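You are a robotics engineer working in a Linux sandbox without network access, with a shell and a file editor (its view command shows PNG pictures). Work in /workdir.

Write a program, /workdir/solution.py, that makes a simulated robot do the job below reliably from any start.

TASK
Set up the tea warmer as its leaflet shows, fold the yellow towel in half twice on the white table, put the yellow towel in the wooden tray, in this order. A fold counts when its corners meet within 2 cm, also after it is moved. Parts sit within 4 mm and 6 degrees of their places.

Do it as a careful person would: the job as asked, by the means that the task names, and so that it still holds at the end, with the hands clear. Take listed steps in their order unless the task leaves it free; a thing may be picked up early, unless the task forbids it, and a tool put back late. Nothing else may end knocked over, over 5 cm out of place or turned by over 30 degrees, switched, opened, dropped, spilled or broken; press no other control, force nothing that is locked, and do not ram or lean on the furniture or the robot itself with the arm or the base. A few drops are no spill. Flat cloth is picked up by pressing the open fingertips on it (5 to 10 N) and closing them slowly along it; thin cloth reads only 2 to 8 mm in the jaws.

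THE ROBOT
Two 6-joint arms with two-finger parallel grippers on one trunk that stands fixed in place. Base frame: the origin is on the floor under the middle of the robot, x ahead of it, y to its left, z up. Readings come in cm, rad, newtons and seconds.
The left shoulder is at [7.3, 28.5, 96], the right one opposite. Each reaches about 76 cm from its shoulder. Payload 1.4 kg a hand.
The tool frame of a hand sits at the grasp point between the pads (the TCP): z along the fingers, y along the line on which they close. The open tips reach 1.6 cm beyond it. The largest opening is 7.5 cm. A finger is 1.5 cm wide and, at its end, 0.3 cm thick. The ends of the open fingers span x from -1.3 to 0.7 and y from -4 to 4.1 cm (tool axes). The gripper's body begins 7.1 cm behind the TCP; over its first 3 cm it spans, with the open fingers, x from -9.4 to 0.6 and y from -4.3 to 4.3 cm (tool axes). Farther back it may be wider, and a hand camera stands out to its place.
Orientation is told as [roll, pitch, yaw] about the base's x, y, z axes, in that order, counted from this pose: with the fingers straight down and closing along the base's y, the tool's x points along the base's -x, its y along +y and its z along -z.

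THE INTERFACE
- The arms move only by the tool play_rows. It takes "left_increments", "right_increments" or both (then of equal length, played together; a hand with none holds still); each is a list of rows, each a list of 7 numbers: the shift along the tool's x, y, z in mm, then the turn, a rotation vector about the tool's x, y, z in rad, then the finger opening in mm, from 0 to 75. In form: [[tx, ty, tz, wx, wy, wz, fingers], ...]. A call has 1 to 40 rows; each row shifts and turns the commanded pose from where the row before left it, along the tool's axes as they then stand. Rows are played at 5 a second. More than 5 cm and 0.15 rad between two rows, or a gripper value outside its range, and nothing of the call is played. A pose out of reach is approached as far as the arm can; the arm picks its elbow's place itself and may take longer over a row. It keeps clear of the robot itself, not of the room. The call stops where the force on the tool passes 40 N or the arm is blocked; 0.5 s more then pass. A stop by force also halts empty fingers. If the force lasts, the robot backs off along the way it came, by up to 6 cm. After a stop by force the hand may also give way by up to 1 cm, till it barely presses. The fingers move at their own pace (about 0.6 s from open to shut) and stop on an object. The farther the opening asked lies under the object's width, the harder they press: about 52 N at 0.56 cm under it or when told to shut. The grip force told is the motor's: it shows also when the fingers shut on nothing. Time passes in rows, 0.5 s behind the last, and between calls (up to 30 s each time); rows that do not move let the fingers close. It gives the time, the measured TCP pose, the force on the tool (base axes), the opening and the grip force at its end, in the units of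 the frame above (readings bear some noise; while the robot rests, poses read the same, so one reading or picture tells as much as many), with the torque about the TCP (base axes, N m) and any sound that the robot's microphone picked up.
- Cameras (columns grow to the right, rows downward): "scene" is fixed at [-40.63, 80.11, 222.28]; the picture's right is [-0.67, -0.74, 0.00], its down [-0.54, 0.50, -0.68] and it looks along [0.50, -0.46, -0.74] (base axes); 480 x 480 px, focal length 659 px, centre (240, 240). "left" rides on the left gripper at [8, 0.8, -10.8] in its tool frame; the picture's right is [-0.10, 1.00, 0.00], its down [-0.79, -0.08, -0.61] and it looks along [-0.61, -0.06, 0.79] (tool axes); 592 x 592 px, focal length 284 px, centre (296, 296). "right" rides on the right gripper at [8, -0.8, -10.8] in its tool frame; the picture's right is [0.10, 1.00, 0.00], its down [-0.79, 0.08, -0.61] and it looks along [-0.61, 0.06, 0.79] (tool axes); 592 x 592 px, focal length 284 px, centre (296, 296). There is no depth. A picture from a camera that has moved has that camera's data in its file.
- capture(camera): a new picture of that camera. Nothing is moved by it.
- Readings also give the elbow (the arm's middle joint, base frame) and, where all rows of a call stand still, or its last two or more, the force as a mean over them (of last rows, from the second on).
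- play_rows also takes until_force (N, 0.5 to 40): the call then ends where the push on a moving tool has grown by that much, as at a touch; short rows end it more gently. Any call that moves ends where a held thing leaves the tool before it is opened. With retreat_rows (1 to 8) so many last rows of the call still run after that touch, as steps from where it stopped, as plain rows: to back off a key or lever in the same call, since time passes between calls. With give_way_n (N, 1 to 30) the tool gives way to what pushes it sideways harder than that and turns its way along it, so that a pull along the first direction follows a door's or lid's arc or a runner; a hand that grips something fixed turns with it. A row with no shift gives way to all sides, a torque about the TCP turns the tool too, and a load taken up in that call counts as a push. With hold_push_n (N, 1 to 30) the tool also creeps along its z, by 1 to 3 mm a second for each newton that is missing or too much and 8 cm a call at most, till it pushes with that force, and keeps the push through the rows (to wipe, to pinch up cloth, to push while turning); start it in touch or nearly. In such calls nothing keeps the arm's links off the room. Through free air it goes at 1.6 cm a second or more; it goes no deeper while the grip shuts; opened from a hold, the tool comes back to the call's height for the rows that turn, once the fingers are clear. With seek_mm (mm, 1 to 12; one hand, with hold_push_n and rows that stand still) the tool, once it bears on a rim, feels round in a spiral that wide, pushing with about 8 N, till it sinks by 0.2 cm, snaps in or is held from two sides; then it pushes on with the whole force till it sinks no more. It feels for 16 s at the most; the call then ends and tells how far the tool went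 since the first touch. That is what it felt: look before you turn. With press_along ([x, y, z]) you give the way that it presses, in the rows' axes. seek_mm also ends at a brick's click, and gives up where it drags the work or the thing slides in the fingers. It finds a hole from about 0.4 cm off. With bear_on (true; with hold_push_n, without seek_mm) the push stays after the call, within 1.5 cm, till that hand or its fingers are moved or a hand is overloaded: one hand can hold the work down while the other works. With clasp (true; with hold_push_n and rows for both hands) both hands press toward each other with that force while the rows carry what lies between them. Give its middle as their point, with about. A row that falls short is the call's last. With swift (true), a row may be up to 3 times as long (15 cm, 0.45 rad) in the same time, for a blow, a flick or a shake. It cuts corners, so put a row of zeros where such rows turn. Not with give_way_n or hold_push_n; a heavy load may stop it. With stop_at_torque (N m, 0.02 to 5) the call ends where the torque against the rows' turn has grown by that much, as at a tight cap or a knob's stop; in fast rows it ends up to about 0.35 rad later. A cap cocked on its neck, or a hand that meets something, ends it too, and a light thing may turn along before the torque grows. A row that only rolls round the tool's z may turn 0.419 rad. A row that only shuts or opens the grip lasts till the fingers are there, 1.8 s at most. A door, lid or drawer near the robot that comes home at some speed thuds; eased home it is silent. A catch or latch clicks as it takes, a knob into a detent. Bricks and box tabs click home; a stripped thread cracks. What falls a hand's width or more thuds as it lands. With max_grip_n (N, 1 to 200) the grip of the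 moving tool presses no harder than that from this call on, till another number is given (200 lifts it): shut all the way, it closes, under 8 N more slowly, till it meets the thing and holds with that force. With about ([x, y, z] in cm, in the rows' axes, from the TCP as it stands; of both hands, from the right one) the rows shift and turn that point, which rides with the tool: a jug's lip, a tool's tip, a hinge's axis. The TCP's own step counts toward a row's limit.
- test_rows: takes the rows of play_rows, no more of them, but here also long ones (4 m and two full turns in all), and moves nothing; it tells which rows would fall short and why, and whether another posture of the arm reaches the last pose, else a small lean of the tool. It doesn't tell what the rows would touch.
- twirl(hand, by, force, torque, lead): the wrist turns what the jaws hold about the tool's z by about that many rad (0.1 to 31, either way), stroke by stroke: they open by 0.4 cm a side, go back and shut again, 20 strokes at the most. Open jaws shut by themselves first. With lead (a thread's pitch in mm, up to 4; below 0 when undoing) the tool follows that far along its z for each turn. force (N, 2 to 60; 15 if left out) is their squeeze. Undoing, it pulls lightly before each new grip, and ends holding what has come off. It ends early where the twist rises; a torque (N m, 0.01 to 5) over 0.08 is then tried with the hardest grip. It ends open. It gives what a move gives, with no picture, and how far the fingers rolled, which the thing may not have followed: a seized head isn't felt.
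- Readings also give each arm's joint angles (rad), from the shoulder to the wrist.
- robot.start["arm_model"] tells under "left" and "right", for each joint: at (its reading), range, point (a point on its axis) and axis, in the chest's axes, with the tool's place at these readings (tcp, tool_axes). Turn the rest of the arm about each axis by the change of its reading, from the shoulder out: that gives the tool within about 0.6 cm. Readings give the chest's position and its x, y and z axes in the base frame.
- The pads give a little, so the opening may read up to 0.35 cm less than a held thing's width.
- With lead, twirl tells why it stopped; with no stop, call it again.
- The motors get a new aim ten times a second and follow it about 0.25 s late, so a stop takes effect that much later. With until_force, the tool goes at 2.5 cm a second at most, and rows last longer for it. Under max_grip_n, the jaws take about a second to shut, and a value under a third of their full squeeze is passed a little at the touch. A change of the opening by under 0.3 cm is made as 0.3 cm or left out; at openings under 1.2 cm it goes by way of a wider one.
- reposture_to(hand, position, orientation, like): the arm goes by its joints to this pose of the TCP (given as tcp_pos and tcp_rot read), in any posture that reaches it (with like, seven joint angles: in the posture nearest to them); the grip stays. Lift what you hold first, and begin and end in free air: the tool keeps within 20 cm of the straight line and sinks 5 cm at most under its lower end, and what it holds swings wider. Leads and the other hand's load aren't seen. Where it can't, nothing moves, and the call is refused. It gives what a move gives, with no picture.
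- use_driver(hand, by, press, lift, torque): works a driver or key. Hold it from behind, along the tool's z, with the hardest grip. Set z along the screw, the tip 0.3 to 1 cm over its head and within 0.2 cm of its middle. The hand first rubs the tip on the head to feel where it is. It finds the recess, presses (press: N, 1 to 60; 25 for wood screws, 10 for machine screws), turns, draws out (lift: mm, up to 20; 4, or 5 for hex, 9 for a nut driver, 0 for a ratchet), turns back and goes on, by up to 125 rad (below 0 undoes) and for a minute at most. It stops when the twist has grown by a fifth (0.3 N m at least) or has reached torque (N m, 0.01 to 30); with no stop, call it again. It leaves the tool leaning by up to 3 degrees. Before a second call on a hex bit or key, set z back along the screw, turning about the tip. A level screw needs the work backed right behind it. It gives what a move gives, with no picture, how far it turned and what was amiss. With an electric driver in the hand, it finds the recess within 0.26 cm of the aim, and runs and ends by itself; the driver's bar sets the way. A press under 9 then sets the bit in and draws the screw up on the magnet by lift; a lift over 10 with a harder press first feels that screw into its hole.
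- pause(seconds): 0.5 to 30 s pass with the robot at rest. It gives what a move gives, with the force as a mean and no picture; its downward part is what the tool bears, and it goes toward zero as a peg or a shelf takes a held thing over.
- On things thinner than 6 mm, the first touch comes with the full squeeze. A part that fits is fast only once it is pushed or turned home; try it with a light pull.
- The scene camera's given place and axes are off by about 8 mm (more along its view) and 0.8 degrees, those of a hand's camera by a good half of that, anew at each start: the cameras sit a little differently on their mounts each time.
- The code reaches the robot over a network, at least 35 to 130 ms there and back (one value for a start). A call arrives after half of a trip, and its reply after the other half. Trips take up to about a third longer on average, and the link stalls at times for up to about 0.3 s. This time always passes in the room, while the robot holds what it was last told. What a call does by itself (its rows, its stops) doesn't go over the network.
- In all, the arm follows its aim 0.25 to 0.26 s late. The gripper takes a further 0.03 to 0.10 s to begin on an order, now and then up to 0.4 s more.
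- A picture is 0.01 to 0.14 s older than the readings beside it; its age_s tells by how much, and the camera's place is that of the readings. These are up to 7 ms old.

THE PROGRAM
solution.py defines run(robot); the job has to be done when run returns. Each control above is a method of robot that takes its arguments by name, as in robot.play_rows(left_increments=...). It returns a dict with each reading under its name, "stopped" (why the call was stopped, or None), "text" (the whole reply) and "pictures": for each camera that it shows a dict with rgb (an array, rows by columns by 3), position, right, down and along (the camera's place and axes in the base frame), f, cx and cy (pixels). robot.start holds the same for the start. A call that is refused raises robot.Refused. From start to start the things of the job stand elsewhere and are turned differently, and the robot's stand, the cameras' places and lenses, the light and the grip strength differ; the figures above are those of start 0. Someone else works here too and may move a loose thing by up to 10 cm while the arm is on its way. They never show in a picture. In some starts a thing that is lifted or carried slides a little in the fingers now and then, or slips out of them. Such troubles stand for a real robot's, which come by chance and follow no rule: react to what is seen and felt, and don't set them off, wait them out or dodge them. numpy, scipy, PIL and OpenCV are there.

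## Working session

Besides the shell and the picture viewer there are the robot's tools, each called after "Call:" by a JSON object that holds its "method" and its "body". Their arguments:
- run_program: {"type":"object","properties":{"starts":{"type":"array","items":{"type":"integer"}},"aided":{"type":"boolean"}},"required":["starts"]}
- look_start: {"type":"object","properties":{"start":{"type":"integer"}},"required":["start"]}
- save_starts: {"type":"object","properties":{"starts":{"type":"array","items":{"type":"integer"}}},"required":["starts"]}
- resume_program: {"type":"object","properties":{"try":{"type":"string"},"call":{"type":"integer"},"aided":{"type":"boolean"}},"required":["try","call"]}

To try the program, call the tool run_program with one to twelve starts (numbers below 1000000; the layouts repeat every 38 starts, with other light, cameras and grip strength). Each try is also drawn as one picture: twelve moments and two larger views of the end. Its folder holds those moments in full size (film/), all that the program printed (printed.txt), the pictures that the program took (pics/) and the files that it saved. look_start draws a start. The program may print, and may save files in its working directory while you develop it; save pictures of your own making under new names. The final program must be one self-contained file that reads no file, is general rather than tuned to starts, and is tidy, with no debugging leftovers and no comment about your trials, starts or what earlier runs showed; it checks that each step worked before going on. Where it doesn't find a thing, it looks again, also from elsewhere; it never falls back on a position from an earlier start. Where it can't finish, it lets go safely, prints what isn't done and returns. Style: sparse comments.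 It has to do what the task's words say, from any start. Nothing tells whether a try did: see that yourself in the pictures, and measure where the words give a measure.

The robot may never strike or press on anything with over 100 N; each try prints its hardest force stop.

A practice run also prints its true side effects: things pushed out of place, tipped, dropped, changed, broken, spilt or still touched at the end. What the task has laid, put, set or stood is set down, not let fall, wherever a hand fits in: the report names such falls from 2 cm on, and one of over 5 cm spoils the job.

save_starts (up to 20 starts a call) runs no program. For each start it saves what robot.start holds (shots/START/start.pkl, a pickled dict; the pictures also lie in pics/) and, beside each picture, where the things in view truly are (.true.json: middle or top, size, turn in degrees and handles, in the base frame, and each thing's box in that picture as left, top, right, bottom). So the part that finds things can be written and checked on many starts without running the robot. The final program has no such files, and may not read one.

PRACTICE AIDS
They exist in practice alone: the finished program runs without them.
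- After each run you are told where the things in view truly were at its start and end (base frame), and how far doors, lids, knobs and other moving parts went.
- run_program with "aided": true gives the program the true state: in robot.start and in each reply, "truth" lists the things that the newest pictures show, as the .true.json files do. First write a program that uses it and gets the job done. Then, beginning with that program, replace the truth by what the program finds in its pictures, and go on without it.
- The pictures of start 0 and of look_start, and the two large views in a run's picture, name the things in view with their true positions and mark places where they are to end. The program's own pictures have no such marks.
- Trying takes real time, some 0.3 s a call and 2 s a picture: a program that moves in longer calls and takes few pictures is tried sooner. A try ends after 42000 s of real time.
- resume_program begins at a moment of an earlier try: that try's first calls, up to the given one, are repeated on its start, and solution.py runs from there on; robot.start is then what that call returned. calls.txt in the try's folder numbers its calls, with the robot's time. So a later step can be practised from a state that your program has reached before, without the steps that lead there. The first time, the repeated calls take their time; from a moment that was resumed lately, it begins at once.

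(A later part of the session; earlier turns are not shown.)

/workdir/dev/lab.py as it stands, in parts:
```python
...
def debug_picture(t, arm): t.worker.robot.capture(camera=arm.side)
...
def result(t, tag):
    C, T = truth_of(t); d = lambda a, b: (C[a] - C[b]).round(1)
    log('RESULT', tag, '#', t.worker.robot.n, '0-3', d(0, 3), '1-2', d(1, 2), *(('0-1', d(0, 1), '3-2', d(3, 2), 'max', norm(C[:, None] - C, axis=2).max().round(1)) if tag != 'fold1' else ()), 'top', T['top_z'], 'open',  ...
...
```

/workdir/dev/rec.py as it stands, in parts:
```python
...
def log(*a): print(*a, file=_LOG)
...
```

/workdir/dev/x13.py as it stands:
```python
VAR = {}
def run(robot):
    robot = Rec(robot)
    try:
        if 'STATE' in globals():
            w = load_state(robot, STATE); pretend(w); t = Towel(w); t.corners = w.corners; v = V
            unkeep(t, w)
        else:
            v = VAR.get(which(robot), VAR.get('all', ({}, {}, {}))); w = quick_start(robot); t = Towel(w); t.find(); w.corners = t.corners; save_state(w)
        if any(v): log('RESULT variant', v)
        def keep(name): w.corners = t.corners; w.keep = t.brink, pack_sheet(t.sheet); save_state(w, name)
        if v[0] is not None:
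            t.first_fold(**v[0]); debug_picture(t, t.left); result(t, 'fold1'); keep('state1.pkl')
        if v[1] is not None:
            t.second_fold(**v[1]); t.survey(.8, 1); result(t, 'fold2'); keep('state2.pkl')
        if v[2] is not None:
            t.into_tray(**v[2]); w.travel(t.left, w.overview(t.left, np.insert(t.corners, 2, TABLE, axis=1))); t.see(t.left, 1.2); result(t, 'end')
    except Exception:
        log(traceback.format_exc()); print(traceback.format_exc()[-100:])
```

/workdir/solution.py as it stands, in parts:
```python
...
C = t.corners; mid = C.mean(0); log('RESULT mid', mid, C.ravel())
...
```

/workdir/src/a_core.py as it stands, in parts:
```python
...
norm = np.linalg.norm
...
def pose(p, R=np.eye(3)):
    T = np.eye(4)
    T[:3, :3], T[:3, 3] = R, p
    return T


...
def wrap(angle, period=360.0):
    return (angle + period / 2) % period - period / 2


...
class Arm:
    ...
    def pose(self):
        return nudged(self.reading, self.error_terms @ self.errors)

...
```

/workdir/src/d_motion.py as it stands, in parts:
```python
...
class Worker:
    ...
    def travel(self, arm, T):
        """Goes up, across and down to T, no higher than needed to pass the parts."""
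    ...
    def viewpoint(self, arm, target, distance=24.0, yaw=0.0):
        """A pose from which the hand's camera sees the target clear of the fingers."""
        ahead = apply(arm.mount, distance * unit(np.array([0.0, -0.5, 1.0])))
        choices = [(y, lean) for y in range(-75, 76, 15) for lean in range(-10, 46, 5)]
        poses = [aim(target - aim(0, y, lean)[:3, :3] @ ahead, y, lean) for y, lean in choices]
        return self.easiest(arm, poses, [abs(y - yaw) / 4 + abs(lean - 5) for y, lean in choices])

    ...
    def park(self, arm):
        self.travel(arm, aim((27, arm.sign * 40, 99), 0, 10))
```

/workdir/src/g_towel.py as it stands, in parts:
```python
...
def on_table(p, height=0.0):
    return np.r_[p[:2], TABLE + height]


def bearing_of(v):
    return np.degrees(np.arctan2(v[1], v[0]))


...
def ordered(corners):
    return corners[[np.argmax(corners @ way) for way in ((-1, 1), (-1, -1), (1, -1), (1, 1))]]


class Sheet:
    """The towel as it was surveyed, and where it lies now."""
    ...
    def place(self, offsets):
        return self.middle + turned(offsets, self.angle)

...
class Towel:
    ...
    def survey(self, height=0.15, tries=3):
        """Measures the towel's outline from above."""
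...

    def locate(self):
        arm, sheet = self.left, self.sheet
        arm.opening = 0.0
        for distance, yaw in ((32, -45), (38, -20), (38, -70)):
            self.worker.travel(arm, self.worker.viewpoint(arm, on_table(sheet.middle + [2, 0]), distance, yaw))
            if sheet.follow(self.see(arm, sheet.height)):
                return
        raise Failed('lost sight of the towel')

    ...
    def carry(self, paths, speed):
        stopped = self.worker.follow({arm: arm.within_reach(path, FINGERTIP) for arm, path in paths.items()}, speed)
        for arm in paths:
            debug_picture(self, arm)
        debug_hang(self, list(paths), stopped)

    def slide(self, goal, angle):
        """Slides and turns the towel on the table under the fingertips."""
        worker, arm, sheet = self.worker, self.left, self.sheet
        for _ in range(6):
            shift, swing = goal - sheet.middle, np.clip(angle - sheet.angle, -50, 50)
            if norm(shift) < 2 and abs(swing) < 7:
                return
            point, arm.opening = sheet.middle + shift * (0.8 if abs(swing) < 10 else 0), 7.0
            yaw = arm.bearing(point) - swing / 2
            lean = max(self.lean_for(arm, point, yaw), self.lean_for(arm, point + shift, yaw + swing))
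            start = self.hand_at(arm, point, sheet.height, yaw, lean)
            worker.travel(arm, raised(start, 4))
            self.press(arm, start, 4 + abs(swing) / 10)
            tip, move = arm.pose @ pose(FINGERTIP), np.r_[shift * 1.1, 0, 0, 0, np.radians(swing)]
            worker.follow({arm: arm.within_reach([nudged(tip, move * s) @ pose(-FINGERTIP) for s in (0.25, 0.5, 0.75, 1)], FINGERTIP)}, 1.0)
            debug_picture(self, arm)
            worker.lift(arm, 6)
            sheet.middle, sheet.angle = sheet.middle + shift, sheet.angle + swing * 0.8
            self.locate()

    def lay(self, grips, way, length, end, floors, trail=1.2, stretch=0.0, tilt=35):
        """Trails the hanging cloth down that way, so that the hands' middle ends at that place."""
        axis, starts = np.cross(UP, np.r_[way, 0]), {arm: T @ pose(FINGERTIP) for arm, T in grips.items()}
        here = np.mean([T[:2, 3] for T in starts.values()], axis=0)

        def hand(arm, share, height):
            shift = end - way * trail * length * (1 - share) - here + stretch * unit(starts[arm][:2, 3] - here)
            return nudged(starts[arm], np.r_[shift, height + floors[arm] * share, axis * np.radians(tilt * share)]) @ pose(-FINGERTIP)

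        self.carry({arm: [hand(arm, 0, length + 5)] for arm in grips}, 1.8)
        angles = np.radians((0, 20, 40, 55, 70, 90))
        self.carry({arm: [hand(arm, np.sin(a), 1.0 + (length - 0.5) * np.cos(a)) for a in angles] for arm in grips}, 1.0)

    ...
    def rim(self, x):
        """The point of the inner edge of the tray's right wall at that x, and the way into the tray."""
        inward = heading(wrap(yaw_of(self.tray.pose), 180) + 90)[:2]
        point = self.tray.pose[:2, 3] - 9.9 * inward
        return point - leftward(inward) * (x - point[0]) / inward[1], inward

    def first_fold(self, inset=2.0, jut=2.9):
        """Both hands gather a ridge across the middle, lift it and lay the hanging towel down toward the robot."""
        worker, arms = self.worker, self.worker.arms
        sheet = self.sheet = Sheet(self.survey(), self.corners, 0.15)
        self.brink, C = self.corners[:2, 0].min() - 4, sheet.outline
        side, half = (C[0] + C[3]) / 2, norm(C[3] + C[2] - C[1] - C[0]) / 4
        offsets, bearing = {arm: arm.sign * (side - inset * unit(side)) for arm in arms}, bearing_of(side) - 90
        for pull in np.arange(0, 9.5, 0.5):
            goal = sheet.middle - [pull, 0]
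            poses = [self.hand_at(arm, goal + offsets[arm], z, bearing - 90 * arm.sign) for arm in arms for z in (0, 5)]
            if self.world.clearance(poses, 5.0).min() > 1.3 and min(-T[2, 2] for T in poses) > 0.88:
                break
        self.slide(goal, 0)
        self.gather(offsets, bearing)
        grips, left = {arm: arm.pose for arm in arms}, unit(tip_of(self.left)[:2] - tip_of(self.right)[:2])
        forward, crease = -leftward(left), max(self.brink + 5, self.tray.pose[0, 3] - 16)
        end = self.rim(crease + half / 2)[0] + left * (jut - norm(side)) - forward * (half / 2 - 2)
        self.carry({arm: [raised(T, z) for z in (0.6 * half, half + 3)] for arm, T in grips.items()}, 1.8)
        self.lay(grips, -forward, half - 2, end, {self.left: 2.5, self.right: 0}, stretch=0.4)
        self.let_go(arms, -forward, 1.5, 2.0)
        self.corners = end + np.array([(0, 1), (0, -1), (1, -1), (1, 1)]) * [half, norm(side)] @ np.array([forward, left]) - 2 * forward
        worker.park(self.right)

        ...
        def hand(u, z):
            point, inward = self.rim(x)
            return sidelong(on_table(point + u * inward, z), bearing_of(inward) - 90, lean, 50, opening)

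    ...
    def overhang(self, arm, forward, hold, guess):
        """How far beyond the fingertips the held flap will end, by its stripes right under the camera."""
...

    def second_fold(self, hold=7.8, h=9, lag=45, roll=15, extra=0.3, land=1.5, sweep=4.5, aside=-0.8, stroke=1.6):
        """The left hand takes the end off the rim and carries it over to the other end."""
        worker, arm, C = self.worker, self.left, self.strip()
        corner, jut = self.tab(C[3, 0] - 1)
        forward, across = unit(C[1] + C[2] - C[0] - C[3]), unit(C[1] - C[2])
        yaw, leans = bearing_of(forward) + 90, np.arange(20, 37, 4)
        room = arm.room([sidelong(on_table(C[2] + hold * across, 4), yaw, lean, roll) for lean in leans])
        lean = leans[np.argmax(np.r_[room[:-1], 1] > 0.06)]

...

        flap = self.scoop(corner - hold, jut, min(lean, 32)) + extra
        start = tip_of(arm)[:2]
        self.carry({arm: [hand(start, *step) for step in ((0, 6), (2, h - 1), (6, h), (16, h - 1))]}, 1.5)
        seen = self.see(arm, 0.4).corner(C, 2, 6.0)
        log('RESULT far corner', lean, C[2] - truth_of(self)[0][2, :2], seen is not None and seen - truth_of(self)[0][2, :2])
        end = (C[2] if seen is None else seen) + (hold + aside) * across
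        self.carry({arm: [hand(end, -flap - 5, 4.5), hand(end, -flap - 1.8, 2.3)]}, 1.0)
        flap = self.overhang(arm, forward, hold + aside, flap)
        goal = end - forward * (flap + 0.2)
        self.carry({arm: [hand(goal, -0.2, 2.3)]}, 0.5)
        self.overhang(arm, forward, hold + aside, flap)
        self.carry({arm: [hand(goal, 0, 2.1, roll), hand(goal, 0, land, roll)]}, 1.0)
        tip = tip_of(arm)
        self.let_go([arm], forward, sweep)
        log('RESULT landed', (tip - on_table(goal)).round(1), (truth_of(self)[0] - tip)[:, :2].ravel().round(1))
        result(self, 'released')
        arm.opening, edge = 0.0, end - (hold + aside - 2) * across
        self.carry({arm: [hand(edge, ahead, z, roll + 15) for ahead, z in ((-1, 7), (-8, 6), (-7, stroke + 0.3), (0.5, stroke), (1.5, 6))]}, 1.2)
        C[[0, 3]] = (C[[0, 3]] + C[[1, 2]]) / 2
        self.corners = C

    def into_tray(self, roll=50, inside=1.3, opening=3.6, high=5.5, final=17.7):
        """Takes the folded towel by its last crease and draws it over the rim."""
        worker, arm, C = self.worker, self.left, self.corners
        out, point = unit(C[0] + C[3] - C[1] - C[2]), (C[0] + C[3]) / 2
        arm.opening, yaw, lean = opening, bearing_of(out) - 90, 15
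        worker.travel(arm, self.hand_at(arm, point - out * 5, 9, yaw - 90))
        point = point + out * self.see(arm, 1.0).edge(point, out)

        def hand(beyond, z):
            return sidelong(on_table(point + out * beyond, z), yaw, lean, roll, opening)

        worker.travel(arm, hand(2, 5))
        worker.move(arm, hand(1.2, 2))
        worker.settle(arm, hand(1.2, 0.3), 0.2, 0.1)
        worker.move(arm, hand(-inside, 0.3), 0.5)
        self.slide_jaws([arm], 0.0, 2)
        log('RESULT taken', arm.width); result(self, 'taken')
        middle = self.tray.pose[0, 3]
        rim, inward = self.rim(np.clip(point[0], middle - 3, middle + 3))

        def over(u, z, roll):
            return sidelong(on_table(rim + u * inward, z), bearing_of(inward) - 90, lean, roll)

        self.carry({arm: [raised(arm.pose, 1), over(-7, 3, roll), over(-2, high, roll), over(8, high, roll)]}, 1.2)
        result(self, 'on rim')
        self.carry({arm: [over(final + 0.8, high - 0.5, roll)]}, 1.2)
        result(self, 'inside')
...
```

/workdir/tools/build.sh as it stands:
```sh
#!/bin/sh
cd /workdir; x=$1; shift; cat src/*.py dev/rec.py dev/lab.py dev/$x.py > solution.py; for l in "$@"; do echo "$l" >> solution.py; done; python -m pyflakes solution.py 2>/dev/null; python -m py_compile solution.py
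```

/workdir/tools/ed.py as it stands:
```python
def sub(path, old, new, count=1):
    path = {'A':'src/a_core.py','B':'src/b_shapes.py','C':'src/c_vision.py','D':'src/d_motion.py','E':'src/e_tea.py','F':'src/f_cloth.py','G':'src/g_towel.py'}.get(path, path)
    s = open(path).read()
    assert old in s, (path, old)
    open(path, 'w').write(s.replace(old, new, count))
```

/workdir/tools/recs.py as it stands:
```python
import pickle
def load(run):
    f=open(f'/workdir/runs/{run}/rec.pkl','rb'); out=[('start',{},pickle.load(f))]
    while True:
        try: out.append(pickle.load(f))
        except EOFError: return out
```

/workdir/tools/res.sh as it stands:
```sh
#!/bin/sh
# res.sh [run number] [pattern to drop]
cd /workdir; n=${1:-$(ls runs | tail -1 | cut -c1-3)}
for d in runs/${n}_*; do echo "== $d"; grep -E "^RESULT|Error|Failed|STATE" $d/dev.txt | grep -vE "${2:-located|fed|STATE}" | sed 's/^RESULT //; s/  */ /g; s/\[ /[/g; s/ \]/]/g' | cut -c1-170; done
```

Call:
{"method": "resume_program", "body": {"try": "066_start2", "call": 134, "aided": true}}

```text
start 2: the program ran to its end; ended at 293 s after 31 calls; force stops 0; side effects: none; picture: runs/067_start2/film.png
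truly, at the start (base frame, cm): green tea warmer middle [54.0, -24.5, 76.5], turned -45.0 degrees; tealight middle [42.3, -26.7, 74.8], turned -85.0 degrees; cross grate middle [37.0, -39.5, 74.6], turned -41.0 degrees; green teapot middle [51.7, -51.4, 78.4], turned -172.0 degrees; ginger piece middle [34.2, -28.8, 74.8], turned -87.0 degrees; steel infuser middle [51.6, -36.6, 77.0], turned -94.0 degrees; blooming tea ball middle [39.9, -19.5, 76.0], turned -99.0 degrees; green teapot lid middle [35.8, -56.7, 75.9], turned -76.0 degrees; yellow towel middle [51.5, 2.9, 74.1], its own corners [[35.4, 21.2, 74.2], [36.6, -15.0, 74.3], [66.7, -14.9, 74.1], [65.5, 21.4, 74.1]], 100% lying open; white table top [56.5, -8.0, 74.0], turned -90.0 degrees; towel tray top [52.9, 33.0, 74.5], turned -1.0 degrees; little dish middle [39.9, -19.5, 74.6], turned -99.0 degrees; gingerbread roof middle [31.5, -80.5, 75.2], turned 0.0 degrees; lower tree half middle [45.5, -76.1, 78.7], turned -90.0 degrees; gingerbread fence middle [40.5, -80.5, 76.9], turned -90.0 degrees; wooden tray middle [52.9, 33.0, 75.2], turned -1.0 degrees
truly, at the end (base frame, cm): green tea warmer middle [54.0, -24.5, 76.5], turned -45.0 degrees; tealight middle [42.3, -26.7, 74.8], turned -85.0 degrees; cross grate middle [37.0, -39.5, 74.6], turned -41.0 degrees; green teapot middle [51.7, -51.4, 78.4], turned -172.0 degrees; ginger piece middle [34.2, -28.8, 74.8], turned -87.0 degrees; steel infuser middle [51.6, -36.6, 77.0], turned -94.0 degrees; blooming tea ball middle [39.9, -19.5, 76.0], turned -99.0 degrees; green teapot lid middle [35.8, -56.7, 75.9], turned -76.0 degrees; yellow towel middle [50.9, 34.8, 75.0], its own corners [[42.6, 26.8, 75.3], [43.0, 27.3, 74.6], [42.1, 27.5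, 74.7], [43.1, 27.9, 75.0]], 27% lying open; white table top [56.5, -8.0, 74.0], turned -90.0 degrees; towel tray top [52.9, 33.0, 74.5], turned -1.0 degrees; wooden tray middle [52.9, 33.0, 75.2], turned -1.0 degrees; little dish middle [39.9, -19.5, 74.6], turned -99.0 degrees
```

```bash
cd /workdir; tools/res.sh 067; python tools/pm.py 3 500 0,0,592,420 067:135-190
```

```text
== runs/067_start2
mid [45.69 -1.51] [45.59 10.58 33.81 -3.73 45.8 -13.6 57.58 0.7]
ang -50.52754965685665
lean -0.539891519868668 4
turned # 146 0-3 [-1.2 0. 0.4] 1-2 [0.9 0. -0.1] 0-1 [-1.1 0.2 0.8] 3-2 [1. 0.2 0.3] max 1.4 top 76.8 open 0.27
 [37.2 -6.4 74.9 38.3 -6.6 74.1 37.4 -6.6 74.2 38.4 -6.4 74.5]
[38.68 8. 38.03 -6.67 56.95 -7.51 57.6 7.16]
taken 0.35
taken # 154 0-3 [-1. -0.4 0.2] 1-2 [0.9 -0.1 -0.1] 0-1 [-0.9 -0.2 0.6] 3-2 [1. 0.1 0.3] max 1.1 top 77.1 open 0.26
on rim # 156 0-3 [-1. -0.6 0.1] 1-2 [0.9 -0.3 -0.2] 0-1 [-0.9 0. 0.9] 3-2 [1. 0.3 0.6] max 1.3 top 80.8 open 0.24
inside # 158 0-3 [-0.7 -0.9 0.2] 1-2 [0.9 -0.2 -0.1] 0-1 [-0.7 -0.2 0.6] 3-2 [0.9 0.5 0.3] max 1.2 top 80.6 open 0.24
tail [3.3 3.8 4. 4.4] [1.3 0.6 0.7 1.]
end # 165 0-3 [-0.5 -1.1 0.3] 1-2 [0.9 -0.2 -0.1] 0-1 [-0.4 -0.5 0.7] 3-2 [1. 0.4 0.3] max 1.2 top 77.3 open 0.27
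```

View /workdir/view/m.png

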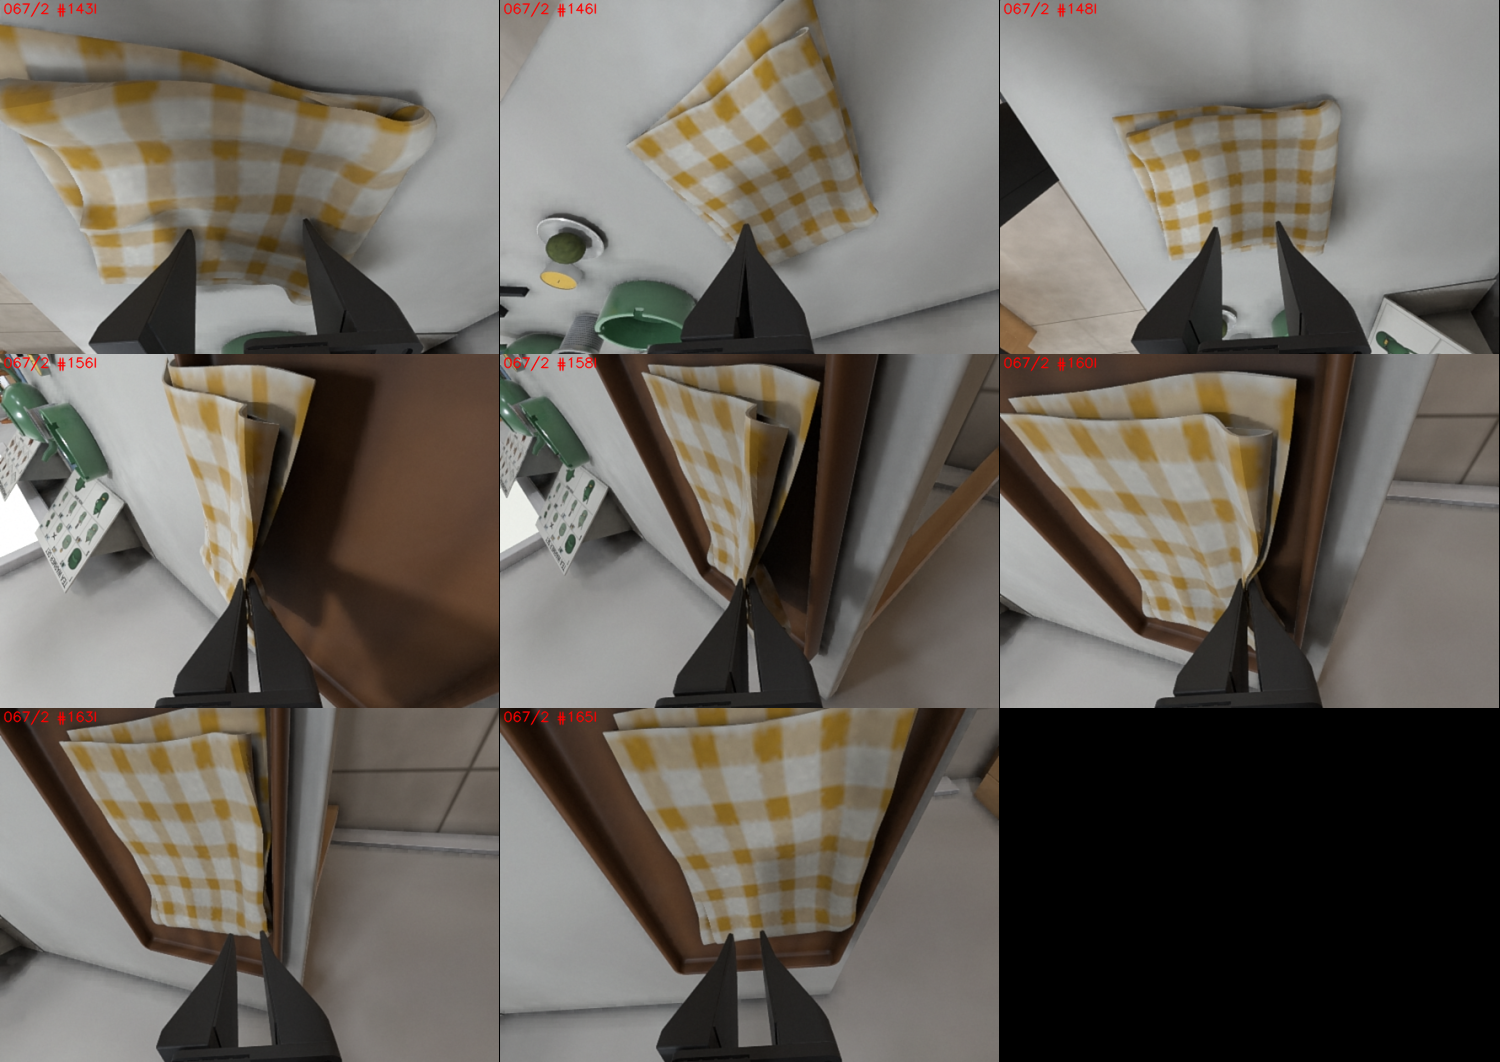

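```bash
cd /workdir; python - <<'E'
import sys; sys.path.insert(0,'tools')
from ed import sub
sub('G','''    def locate(self):
        arm, sheet = self.left, self.sheet
        arm.opening = 0.0
        for distance, yaw in ((32, -45), (38, -20), (38, -70)):
            self.worker.travel(arm, self.worker.viewpoint(arm, on_table(sheet.middle + [2, 0]), distance, yaw))
''','''    def locate(self, arm):
        sheet, arm.opening = self.sheet, 0.0
        for distance, yaw in ((32, -45), (38, -20), (38, -70)):
            self.worker.travel(arm, self.worker.viewpoint(arm, on_table(sheet.middle + [2, 0]), distance, yaw * arm.sign))
''')
sub('G','''    def slide(self, goal, angle):
        """Slides and turns the towel on the table under the fingertips."""
        worker, arm, sheet = self.worker, self.left, self.sheet
        for _ in range(6):
            shift, swing = goal - sheet.middle, np.clip(angle - sheet.angle, -50, 50)
            if norm(shift) < 2 and abs(swing) < 7:
                return
''','''    def slide(self, arm, goal, angle, near=2.0, straight=7.0):
        """Slides and turns the towel on the table under the fingertips."""
        worker, sheet = self.worker, self.sheet
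        for _ in range(6):
            if norm(goal - sheet.middle) < near and abs(angle - sheet.angle) < straight:
                return
            shift, swing = goal - sheet.middle, np.clip(1.3 * (angle - sheet.angle), -70, 70)
''')
sub('G','4 + abs(swing) / 10)','4 + abs(swing) / 16)')
sub('G','''sheet.angle + swing * 0.8
            self.locate()
''','''sheet.angle + swing * 0.72
            self.locate(arm)
            result(self, 'slid %d' % swing)
''')
sub('G','self.slide(goal, 0)','self.slide(self.left, goal, 0)')
sub('G','extra=0.3, land=1.5, sweep=4.5, aside=-0.8, stroke=1.6):','extra=0.9, land=1.5, sweep=4.5, aside=-0.8, stroke=1.6, stroke2=2.3):')
sub('G','''        self.overhang(arm, forward, hold + aside, flap)
        self.carry''','''        self.carry''')
sub('G','''        C[[0, 3]] = (C[[0, 3]] + C[[1, 2]]) / 2
        self.corners = C
''','''        result(self, 'stroked')
        edge = edge + across * (norm(C[1] - C[2]) - 6)
        self.carry({arm: [hand(edge, ahead, z, roll + 15) for ahead, z in ((-10, 6), (-10, stroke2 + 0.8), (-6, stroke2 + 0.1), (0, stroke2), (1.5, 6))]}, 1.2)
        C[[0, 3]] = (C[[0, 3]] + C[[1, 2]]) / 2
        self.corners = C

    def turn_round(self, push=3):
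        """Turns the folded towel's first crease toward the tray: drawn by that side, the layers stay together."""
        plan = self.survey(0.8, 1)
        sheet = self.sheet = Sheet(plan, self.corners, 0.8)
        C, (point, inward) = self.corners, self.rim(sheet.middle[0])
        arm = min(self.worker.arms, key=lambda arm: norm(sheet.middle - arm.points[0, :2]) - 2 * arm.sign)
        log('RESULT turning', arm.side, sheet.middle, C.ravel().round(1))
        if arm is self.right:
            self.worker.park(self.left)
        goal = sheet.middle + [np.clip(self.tray.pose[0, 3] - sheet.middle[0], -push, push), 0]
        self.slide(arm, goal, wrap(bearing_of(inward) - bearing_of(C[0] + C[1] - C[2] - C[3])), 5, 12)
        self.corners = ordered(sheet.place(sheet.outline))
        if arm is self.right:
            self.worker.park(arm)
''')
sub('G','high=5.5, final=17.7):','high=5.5, final=15.0):')
sub('G','"""Takes the folded towel by its last crease','"""Takes the folded towel by its first crease')
sub('G','middle - 3, middle + 3))','middle - 1, middle + 1))')
sub('dev/x13.py',"""            t.into_tray(**v[2]);""","""            t.turn_round(); result(t, 'turned'); keep('state3.pkl'); t.into_tray(**v[2]);""")
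sub('dev/x13.py',"""t.survey(.8, 1); result(t, 'fold2')""","""debug_picture(t, t.left); result(t, 'fold2')""")
E
tools/build.sh x13
```

```text
(no output)
```

Call:
{"method": "run_program", "body": {"starts": [14,34,21,3], "aided": true}}

```text
start 14: the program ran to its end; ended at 253 s after 136 calls; force stops 0; side effects: none; picture: runs/068_start14/film.png
truly, at the start (base frame, cm): green tea warmer middle [59.0, -34.5, 76.5], turned -45.0 degrees; tealight middle [46.3, -37.3, 74.8], turned -87.0 degrees; cross grate middle [43.6, -50.5, 74.6], turned -55.0 degrees; green teapot middle [58.9, -57.0, 78.4], turned 180.0 degrees; ginger piece middle [39.8, -37.5, 74.8], turned -94.0 degrees; steel infuser middle [61.5, -45.6, 77.0], turned -91.0 degrees; blooming tea ball middle [43.3, -29.8, 76.0], turned -103.0 degrees; green teapot lid middle [43.6, -65.8, 75.9], turned -176.0 degrees; yellow towel middle [56.5, -7.1, 74.1], its own corners [[40.4, 11.2, 74.2], [41.6, -25.0, 74.3], [71.7, -24.9, 74.1], [70.5, 11.4, 74.1]], 100% lying open; white table top [61.5, -18.0, 74.0], turned -90.0 degrees; towel tray top [56.5, 23.5, 74.5], turned 0.0 degrees; little dish middle [43.3, -29.8, 74.6], turned -103.0 degrees; wooden tray middle [56.5, 23.5, 75.2], turned 0.0 degrees
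truly, at the end (base frame, cm): green tea warmer middle [59.0, -34.5, 76.5], turned -45.0 degrees; tealight middle [46.3, -37.3, 74.8], turned -87.0 degrees; cross grate middle [43.6, -50.5, 74.6], turned -55.0 degrees; green teapot middle [58.9, -57.0, 78.4], turned 180.0 degrees; ginger piece middle [39.8, -37.5, 74.8], turned -94.0 degrees; steel infuser middle [61.5, -45.6, 77.0], turned -91.0 degrees; blooming tea ball middle [43.3, -29.8, 76.0], turned -103.0 degrees; green teapot lid middle [43.6, -65.8, 75.9], turned -176.0 degrees; yellow towel middle [51.2, -9.0, 74.5], its own corners [[42.0, -14.9, 74.8], [42.4, -15.4, 74.1], [41.4, -15.4, 74.2], [42.1, -15.2, 74.6]], 28% lying open; white table top [61.5, -18.0, 74.0], turned -90.0 degrees; towel tray top [56.5, 23.5, 74.5], turned 0.0 degrees; little dish middle [43.3, -29.8, 74.6], turned -103.0 degrees; wooden tray middle [56.5, 23.5, 75.2], turned 0.0 degrees
~~~~~~~~~~~~~~~~~~~~~~~~~~~~~~
TypeError: unsupported operand type(s) for *: 'float' and 'NoneType'

start 34: the program ran to its end; ended at 329 s after 198 calls; force stops 0; side effects: none; picture: runs/068_start34/film.png
truly, at the start (base frame, cm): green tea warmer middle [59.0, -14.5, 76.5], turned -45.0 degrees; tealight middle [46.7, -18.7, 74.8], turned -90.0 degrees; cross grate middle [43.4, -26.0, 74.6], turned -40.0 degrees; green teapot middle [58.9, -37.0, 78.4], turned 180.0 degrees; ginger piece middle [47.7, -27.3, 74.8], turned -78.0 degrees; steel infuser middle [58.0, -25.5, 77.0], turned -90.0 degrees; blooming tea ball middle [45.4, -9.0, 76.0], turned -86.0 degrees; green teapot lid middle [42.7, -44.3, 75.9], turned 121.0 degrees; yellow towel middle [56.5, 12.9, 74.1], its own corners [[40.4, 31.2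, 74.2], [41.6, -5.0, 74.3], [71.7, -4.9, 74.1], [70.5, 31.4, 74.1]], 100% lying open; white table top [61.5, 2.0, 74.0], turned -90.0 degrees; towel tray top [54.1, 43.7, 74.5], turned 1.0 degrees; gingerbread roof middle [36.5, -70.5, 75.2], turned 0.0 degrees; little dish middle [45.4, -9.0, 74.6], turned -86.0 degrees; lower tree half middle [50.5, -66.1, 78.7], turned -90.0 degrees; gingerbread fence middle [45.5, -70.5, 76.9], turned -90.0 degrees; pointed tree half middle [50.5, -74.9, 79.0], turned -90.0 degrees
truly, at the end (base frame, cm): green tea warmer middle [59.0, -14.5, 76.5], turned -45.0 degrees; tealight middle [46.7, -18.7, 74.8], turned -90.0 degrees; cross grate middle [43.4, -26.0, 74.6], turned -40.0 degrees; green teapot middle [58.9, -37.0, 78.4], turned 180.0 degrees; ginger piece middle [47.7, -27.3, 74.8], turned -78.0 degrees; steel infuser middle [58.0, -25.5, 77.0], turned -90.0 degrees; blooming tea ball middle [45.4, -9.0, 76.0], turned -86.0 degrees; green teapot lid middle [42.7, -44.3, 75.9], turned 121.0 degrees; yellow towel middle [54.6, 45.5, 75.1], its own corners [[47.4, 37.9, 75.7], [48.1, 36.5, 74.6], [47.2, 36.4, 74.7], [47.6, 37.3, 75.1]], 27% lying open; white table top [61.5, 2.0, 74.0], turned -90.0 degrees; towel tray top [54.0, 43.6, 74.5], turned 1.0 degrees; wooden tray middle [54.0, 43.6, 75.2], turned 1.0 degrees; gingerbread roof middle [36.5, -70.5, 75.2], turned 0.0 degrees; lower tree half middle [50.5, -66.1, 78.7], turned -90.0 degrees; gingerbread fence middle [45.5, -70.5, 76.9], turned -90.0 degrees; little dish middle [45.4, -9.0, 74.6], turned -86.0 degrees

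start 21: the program ran to its end; ended at 334 s after 180 calls; force stops 0; side effects: none; picture: runs/068_start21/film.png
truly, at the start (base frame, cm): green tea warmer middle [44.0, -34.5, 76.5], turned -45.0 degrees; tealight middle [30.9, -38.8, 74.8], turned -85.0 degrees; cross grate middle [28.5, -45.0, 74.6], turned -45.0 degrees; green teapot middle [43.1, -58.6, 78.4], turned 177.0 degrees; ginger piece middle [23.2, -43.4, 74.8], turned -89.0 degrees; steel infuser middle [43.0, -45.5, 77.0], turned -90.0 degrees; blooming tea ball middle [26.4, -30.9, 76.0], turned -97.0 degrees; green teapot lid middle [22.2, -63.9, 75.9], turned -162.0 degrees; yellow towel middle [41.5, -7.1, 74.1], its own corners [[25.4, 11.2, 74.2], [26.6, -25.0, 74.3], [56.7, -24.9, 74.1], [55.5, 11.4, 74.1]], 100% lying open; white table top [46.5, -18.0, 74.0], turned -90.0 degrees; towel tray top [40.1, 22.3, 74.5], turned -1.0 degrees; little dish middle [26.4, -30.9, 74.6], turned -97.0 degrees; teapot leaflet middle [63.9, -48.0, 85.4], turned -90.0 degrees; wooden tray middle [40.1, 22.3, 75.2], turned -1.0 degrees
truly, at the end (base frame, cm): green tea warmer middle [44.0, -34.5, 76.5], turned -45.0 degrees; tealight middle [30.9, -38.8, 74.8], turned -85.0 degrees; cross grate middle [28.5, -45.0, 74.6], turned -45.0 degrees; green teapot middle [43.1, -58.6, 78.4], turned 177.0 degrees; ginger piece middle [23.2, -43.4, 74.8], turned -89.0 degrees; steel infuser middle [43.0, -45.5, 77.0], turned -90.0 degrees; blooming tea ball middle [26.4, -30.9, 76.0], turned -97.0 degrees; green teapot lid middle [22.2, -63.9, 75.9], turned -162.0 degrees; yellow towel middle [36.1, -10.9, 74.4], its own corners [[29.1, -20.0, 74.9], [28.7, -17.9, 74.1], [27.5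, -17.9, 74.1], [28.9, -20.4, 74.6]], 30% lying open; white table top [46.5, -18.0, 74.0], turned -90.0 degrees; towel tray top [40.1, 22.3, 74.5], turned -1.0 degrees; wooden tray middle [40.1, 22.3, 75.2], turned -1.0 degrees; little dish middle [26.4, -30.9, 74.6], turned -97.0 degrees; teapot leaflet middle [63.9, -48.0, 85.4], turned -90.0 degrees

start 3: the program ran to its end; ended at 287 s after 168 calls; force stops 0; side effects: none; picture: runs/068_start3/film.png
truly, at the start (base frame, cm): green tea warmer middle [54.0, -14.5, 76.5], turned -45.0 degrees; tealight middle [42.5, -18.0, 74.8], turned -90.0 degrees; cross grate middle [37.4, -28.3, 74.6], turned -44.0 degrees; green teapot middle [51.9, -40.8, 78.4], turned -180.0 degrees; ginger piece middle [34.5, -17.2, 74.8], turned -96.0 degrees; steel infuser middle [58.7, -29.3, 77.0], turned -81.0 degrees; blooming tea ball middle [37.7, -10.7, 76.0], turned -82.0 degrees; green teapot lid middle [36.0, -44.1, 75.9], turned -56.0 degrees; yellow towel middle [51.5, 12.9, 74.1], its own corners [[35.4, 31.2, 74.2], [36.6, -5.0, 74.3], [66.7, -4.9, 74.1], [65.5, 31.4, 74.1]], 100% lying open; white table top [56.5, 2.0, 74.0], turned -90.0 degrees; towel tray top [53.4, 43.7, 74.5], turned -1.0 degrees; little dish middle [37.7, -10.7, 74.6], turned -82.0 degrees
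truly, at the end (base frame, cm): green tea warmer middle [54.0, -14.5, 76.5], turned -45.0 degrees; tealight middle [42.5, -18.0, 74.8], turned -90.0 degrees; cross grate middle [37.4, -28.3, 74.6], turned -44.0 degrees; green teapot middle [51.9, -40.8, 78.4], turned -180.0 degrees; ginger piece middle [34.5, -17.2, 74.8], turned -96.0 degrees; steel infuser middle [58.7, -29.3, 77.0], turned -81.0 degrees; blooming tea ball middle [37.7, -10.7, 76.0], turned -82.0 degrees; green teapot lid middle [36.0, -44.1, 75.9], turned -56.0 degrees; yellow towel middle [54.6, 45.4, 75.0], its own corners [[46.4, 38.7, 75.5], [46.8, 37.4, 74.6], [45.8, 37.4, 74.7], [46.5, 38.7, 75.1]], 27% lying open; white table top [56.5, 2.0, 74.0], turned -90.0 degrees; towel tray top [53.4, 43.6, 74.5], turned 0.0 degrees; wooden tray middle [53.4, 43.6, 75.2], turned 0.0 degrees; lower tree half middle [45.5, -66.1, 78.7], turned -90.0 degrees; gingerbread roof middle [31.5, -70.5, 75.2], turned 0.0 degrees; little dish middle [37.7, -10.7, 74.6], turned -82.0 degrees; gingerbread fence middle [40.5, -70.5, 76.9], turned -90.0 degrees
```

```bash
cd /workdir; tools/res.sh 068 'fed|STATE|miss|rim|inside'
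```

```text
== runs/068_start14
located [48.6 -7.3] -4.5 0.96
slid 0 # 37 0-3 [-30. 1.5 -0.4] 1-2 [-29.1 1.5 -1.8] 0-1 [0. 36. 1.4] 3-2 [0.9 36. 0.] max 47.5 top 74.4 open 1.0
located [48.9 -7.3] -3.0 0.93
located [47.9 -7.5] -3.0 0.93
held [0.24, 0.2]
fold1 # 83 0-3 [-0.2 0.3 -2.1] 1-2 [-0.2 0.9 -0.1] top 77.3 open 0.52
tab 56.0 2.6 true [55. 55.2] [1.81 1.51] [1.1 3.2]
scooped 0.24 2.8 [6.6 1.7 0.4 6.9 0.4 1.2]
far corner 36 [0.73 -1.32] [-0.14 0.3]
overhang 3.6 4.22 [0.4 -0.4] 4 0.61 back 4.6
landed [-0. -0.2 1.7] [6.5 -4.3 6.9 -3.9 7. -4.9 6.8 -4.2]
released # 107 0-3 [-0.3 -0.1 0.3] 1-2 [-0.1 1. -0.1] 0-1 [-0.4 -0.4 0.7] 3-2 [-0.2 0.7 0.3] max 1.0 top 76.8 open 0.28
stroked # 109 0-3 [-0.3 -0.1 0.3] 1-2 [-0.1 1. -0.1] 0-1 [-0.4 -0.4 0.7] 3-2 [-0.2 0.7 0.3] max 1.0 top 76.8 open 0.28
fold2 # 112 0-3 [-0.3 -0.1 0.3] 1-2 [-0.1 1. -0.1] 0-1 [-0.4 -0.4 0.7] 3-2 [-0.2 0.7 0.3] max 1.0 top 76.8 open 0.28
turning right [47.55 -9.72] [40.7 0.1 39.3 -18.6 53.5 -18.9 56.7 -1.5]
located [50.3 -9.] -62.4 0.93
slid -70 # 124 0-3 [-0.2 0.2 0.3] 1-2 [0.8 0.5 -0.1] 0-1 [-0.6 0.2 0.7] 3-2 [0.4 0.5 0.3] max 0.9 top 76.6 open 0.28
located [51.3 -9.7] -90.7 0.92
slid -30 # 133 0-3 [-0.1 0.3 0.2] 1-2 [1. 0. -0.1] 0-1 [-0.4 0.5 0.7] 3-2 [0.7 0.2 0.4] max 1.0 top 76.6 open 0.28
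turned # 134 0-3 [-0.1 0.3 0.2] 1-2 [1. 0. -0.1] 0-1 [-0.4 0.5 0.7] 3-2 [0.7 0.2 0.4] max 1.0 top 76.6 open 0.28
TypeError: unsupported operand type(s) for *: 'float' and 'NoneType'
== runs/068_start21
located [34.1 -6.8] -3.0 0.96
slid 0 # 40 0-3 [-30.1 1.2 -0.2] 1-2 [-29.9 0.9 -0.6] 0-1 [0.1 36.2 0.4] 3-2 [0.3 35.9 0.] max 47.6 top 74.4 open 1.0
located [33.9 -6.5] -3.0 0.94
located [35.1 -7.8] -1.5 0.92
located [35.1 -7.8] 0.0 0.94
held [0.22, 0.18]
fold1 # 97 0-3 [-1.1 2.2 -1.2] 1-2 [0.1 1.1 0.] top 78.5 open 0.5
tab 38.8 2.9 true [35.8 36.9] [1.38 -0.83] [1.1 2.3]
scooped 0.22 2.8 [4.6 1.4 -2.3 5.7 -0.7 -1.3]
far corner 20 [1.39 -0.16] [0.46 1.73]
overhang 3.6 4.37 [0.85 -0.5] 8 0.49 back 7.3
landed [0.1 -0.3 1.6] [9.2 -3.3 6.4 -4.2 6.4 -5.4 9.4 -3.9]
released # 121 0-3 [-0.2 0.6 0.4] 1-2 [0. 1.2 0.] 0-1 [2.8 0.9 0.6] 3-2 [3. 1.5 0.2] max 3.6 top 76.2 open 0.3
stroked # 123 0-3 [-0.2 0.6 0.4] 1-2 [0. 1.2 0.] 0-1 [2.8 0.9 0.6] 3-2 [3. 1.5 0.2] max 3.6 top 76.2 open 0.3
fold2 # 126 0-3 [-0.2 0.6 0.4] 1-2 [0. 1.2 0.] 0-1 [2.8 0.9 0.6] 3-2 [3. 1.5 0.2] max 3.6 top 76.2 open 0.3
turning right [34.29 -9.75] [26. -1.2 26.2 -19.5 42.9 -18.4 42.1 0.1]
located [36. -10.2] -41.4 0.95
slid -70 # 140 0-3 [0.2 0.5 0.2] 1-2 [0.9 1. -0.1] 0-1 [2.2 -1.4 0.4] 3-2 [2.9 -0.9 0.1] max 3.1 top 76.1 open 0.31
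located [36.5 -10.2] -69.0 0.95
slid -67 # 151 0-3 [0.2 0.3 0.3] 1-2 [1.2 0.4 -0.1] 0-1 [1.1 -2.2 0.7] 3-2 [2.1 -2.1 0.3] max 3.0 top 75.9 open 0.3
located [37. -10.] -85.8 0.95
slid -31 # 161 0-3 [0.2 0.4 0.3] 1-2 [1.2 0. 0.] 0-1 [0.4 -2.1 0.8] 3-2 [1.4 -2.5 0.5] max 2.9 top 75.9 open 0.3
turned # 162 0-3 [0.2 0.4 0.3] 1-2 [1.2 0. 0.] 0-1 [0.4 -2.1 0.8] 3-2 [1.4 -2.5 0.5] max 2.9 top 75.9 open 0.3
taken 0.0
taken # 169 0-3 [0.2 0.4 0.3] 1-2 [1.2 0. 0.] 0-1 [0.4 -2.1 0.8] 3-2 [1.4 -2.5 0.5] max 2.9 top 75.9 open 0.3
tail [-34.1 -32. -32. -34.5] [0.9 0.1 0.1 0.6]
end # 180 0-3 [0.2 0.4 0.3] 1-2 [1.2 0. 0.] 0-1 [0.4 -2.1 0.8] 3-2 [1.4 -2.5 0.5] max 2.9 top 75.9 open 0.3
== runs/068_start3
located [44.6 13.5] 0.0 0.96
slid 0 # 36 0-3 [-30.1 -0.1 -0.3] 1-2 [-30. -0.4 0.2] 0-1 [-1.3 36.2 -0.5] 3-2 [-1.2 35.9 0.] max 47.6 top 74.4 open 1.0
located [44.6 13.8] 0.0 0.97
located [44.6 13.8] 0.0 0.95
located [44.6 13.5] 0.0 0.95
held [0.22, 0.22]
fold1 # 97 0-3 [-0.5 0.8 -2.1] 1-2 [-0.9 0.7 -0.1] top 77.2 open 0.53
tab 52.2 2.3 true [51.1 51.6] [1.38 0.59] [1.1 3.2]
scooped 0.26 2.8 [6.6 1.4 0.9 7.1 -0.3 1.1]
far corner 20 [0.56 -0.81] [-0.1 0.77]
overhang 3.6 5.17 [1.4 -1.35] -6 0.63 back 6.5
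landed [0.1 -0.2 1.7] [5.4 -5.1 6.2 -5. 7.1 -5.8 6.1 -4.9]
released # 122 0-3 [-0.7 -0.2 0.4] 1-2 [-0.9 0.8 -0.1] 0-1 [-0.8 -0.1 1.] 3-2 [-1. 0.9 0.5] max 2.0 top 77.7 open 0.28
stroked # 124 0-3 [-0.7 -0.2 0.4] 1-2 [-0.9 0.8 -0.1] 0-1 [-0.8 -0.1 1.] 3-2 [-1. 0.9 0.5] max 2.0 top 77.8 open 0.28
fold2 # 127 0-3 [-0.8 -0.2 0.4] 1-2 [-0.9 0.8 -0.1] 0-1 [-0.8 -0.1 0.9] 3-2 [-0.9 0.9 0.4] max 2.0 top 77.9 open 0.28
turning left [44.92 10.79] [37. 19.7 38. 1. 51.7 2.1 53. 20.3]
located [48.2 10.8] -65.4 0.96
slid -70 # 140 0-3 [-0.5 0.6 0.4] 1-2 [0.4 1. -0.1] 0-1 [-0.5 0.8 0.9] 3-2 [0.4 1.2 0.4] max 2.0 top 77.3 open 0.28
located [48.4 10.8] -101.5 0.96
slid -35 # 149 0-3 [-0.2 0.8 0.4] 1-2 [0.9 0.6 -0.1] 0-1 [-0.1 0.9 0.9] 3-2 [1. 0.7 0.4] max 1.9 top 77.3 open 0.28
turned # 149 0-3 [-0.2 0.8 0.4] 1-2 [0.9 0.6 -0.1] 0-1 [-0.1 0.9 0.9] 3-2 [1. 0.7 0.4] max 1.9 top 77.3 open 0.28
taken 0.27
taken # 157 0-3 [-0.2 0.4 0.4] 1-2 [1. 0.4 -0.1] 0-1 [-0.1 0.9 1.] 3-2 [1.1 0.9 0.5] max 1.8 top 77.4 open 0.27
tail [3.8 2.5 2.5 3.8] [1.5 0.6 0.7 1.1]
end # 168 0-3 [-0.1 0. 0.4] 1-2 [1. 0. -0.1] 0-1 [-0.4 1.3 0.9] 3-2 [0.7 1.3 0.4] max 1.6 top 77.9 open 0.27
== runs/068_start34
located [49.2 13.4] 0.0 0.96
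slid 0 # 36 0-3 [-29.9 0.1 -0.7] 1-2 [-30. -0.3 0.] 0-1 [-1. 36.3 -0.7] 3-2 [-1.1 35.9 0.] max 47.5 top 74.3 open 1.0
located [49.2 13.7] 0.0 0.93
located [49.2 13.4] 0.0 0.91
located [48.5 13.4] 0.0 0.94
located [48.7 13.7] -1.5 0.93
located [48.7 13.4] -1.5 0.91
held [0.24, 0.22]
fold1 # 127 0-3 [-0.6 0.4 -2.1] 1-2 [-0.9 0.6 -0.1] top 77.9 open 0.52
tab 56.2 2.5 true [55. 55.6] [1.7 1.29] [0.7 2.8]
scooped 0.29 2.8 [5.1 1.5 -2.4 6.4 1.9 0.2]
far corner 20 [0.65 -1.14] [-0.16 0.48]
overhang 3.6 4.92 [1.4 -1.1] -4 0.68 back 7.4
landed [0.2 -0.2 1.7] [5.4 -4.5 6.2 -4.7 7. -5.3 6.2 -4.6]
released # 152 0-3 [-0.8 0.1 0.9] 1-2 [-0.8 0.6 -0.1] 0-1 [-0.8 0.2 1.4] 3-2 [-0.8 0.7 0.4] max 2.2 top 77.4 open 0.28
stroked # 154 0-3 [-0.8 0.1 0.9] 1-2 [-0.8 0.6 -0.1] 0-1 [-0.8 0.2 1.4] 3-2 [-0.8 0.7 0.4] max 2.2 top 77.4 open 0.28
fold2 # 157 0-3 [-0.8 0.1 0.9] 1-2 [-0.8 0.6 -0.1] 0-1 [-0.8 0.2 1.4] 3-2 [-0.8 0.7 0.4] max 2.2 top 77.3 open 0.28
turning left [48.55 10.92] [40.7 20.2 41.3 1.4 55.5 2. 56.7 20.2]
located [51.8 10.9] -68.4 0.98
slid -70 # 169 0-3 [-0.2 0.7 0.8] 1-2 [0.3 1. -0.1] 0-1 [-0.2 0.8 1.3] 3-2 [0.3 1.1 0.4] max 2.2 top 77.2 open 0.28
located [52.1 11.4] -96.4 0.97
slid -28 # 180 0-3 [0.2 0.7 0.9] 1-2 [0.8 0.7 -0.1] 0-1 [0.2 0.8 1.4] 3-2 [0.8 0.8 0.4] max 2.2 top 76.8 open 0.28
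turned # 180 0-3 [0.2 0.7 0.9] 1-2 [0.8 0.7 -0.1] 0-1 [0.2 0.8 1.4] 3-2 [0.8 0.8 0.4] max 2.2 top 76.8 open 0.28
taken 0.29
taken # 187 0-3 [0.1 0.7 0.8] 1-2 [0.7 0.6 -0.1] 0-1 [0.2 0.8 1.4] 3-2 [0.8 0.7 0.5] max 2.1 top 77.1 open 0.27
tail [3.5 2.1 2. 2.9] [1.7 0.6 0.7 1.1]
end # 198 0-3 [-0.2 0.6 0.6] 1-2 [0.9 0.1 -0.1] 0-1 [-0.7 1.4 1.1] 3-2 [0.4 0.9 0.4] max 1.9 top 79.0 open 0.27
```

```bash
cd /workdir; grep -n " capture " runs/068_start21/dev.txt | awk '{print $2}' | tr '\n' ' '; python tools/pm.py 4 400 0,0,592,420 068_start21:85-135
```

```text
#1 #4 #6 #8 #10 #12 #15 #17 #19 #21 #23 #25 #27 #29 #37 #40 #42 #44 #48 #50 #52 #54 #58 #60 #64 #66 #72 #74 #76 #77 #84 #85 #87 #88 #90 #91 #94 #95 #97 #99 #101 #103 #107 #110 #111 #113 #114 #116 #118 #121 #123 #125 #126 #128 #137 #140 #148 #151 #158 #161 #164 #171 #173 #175 #178 #180 
```

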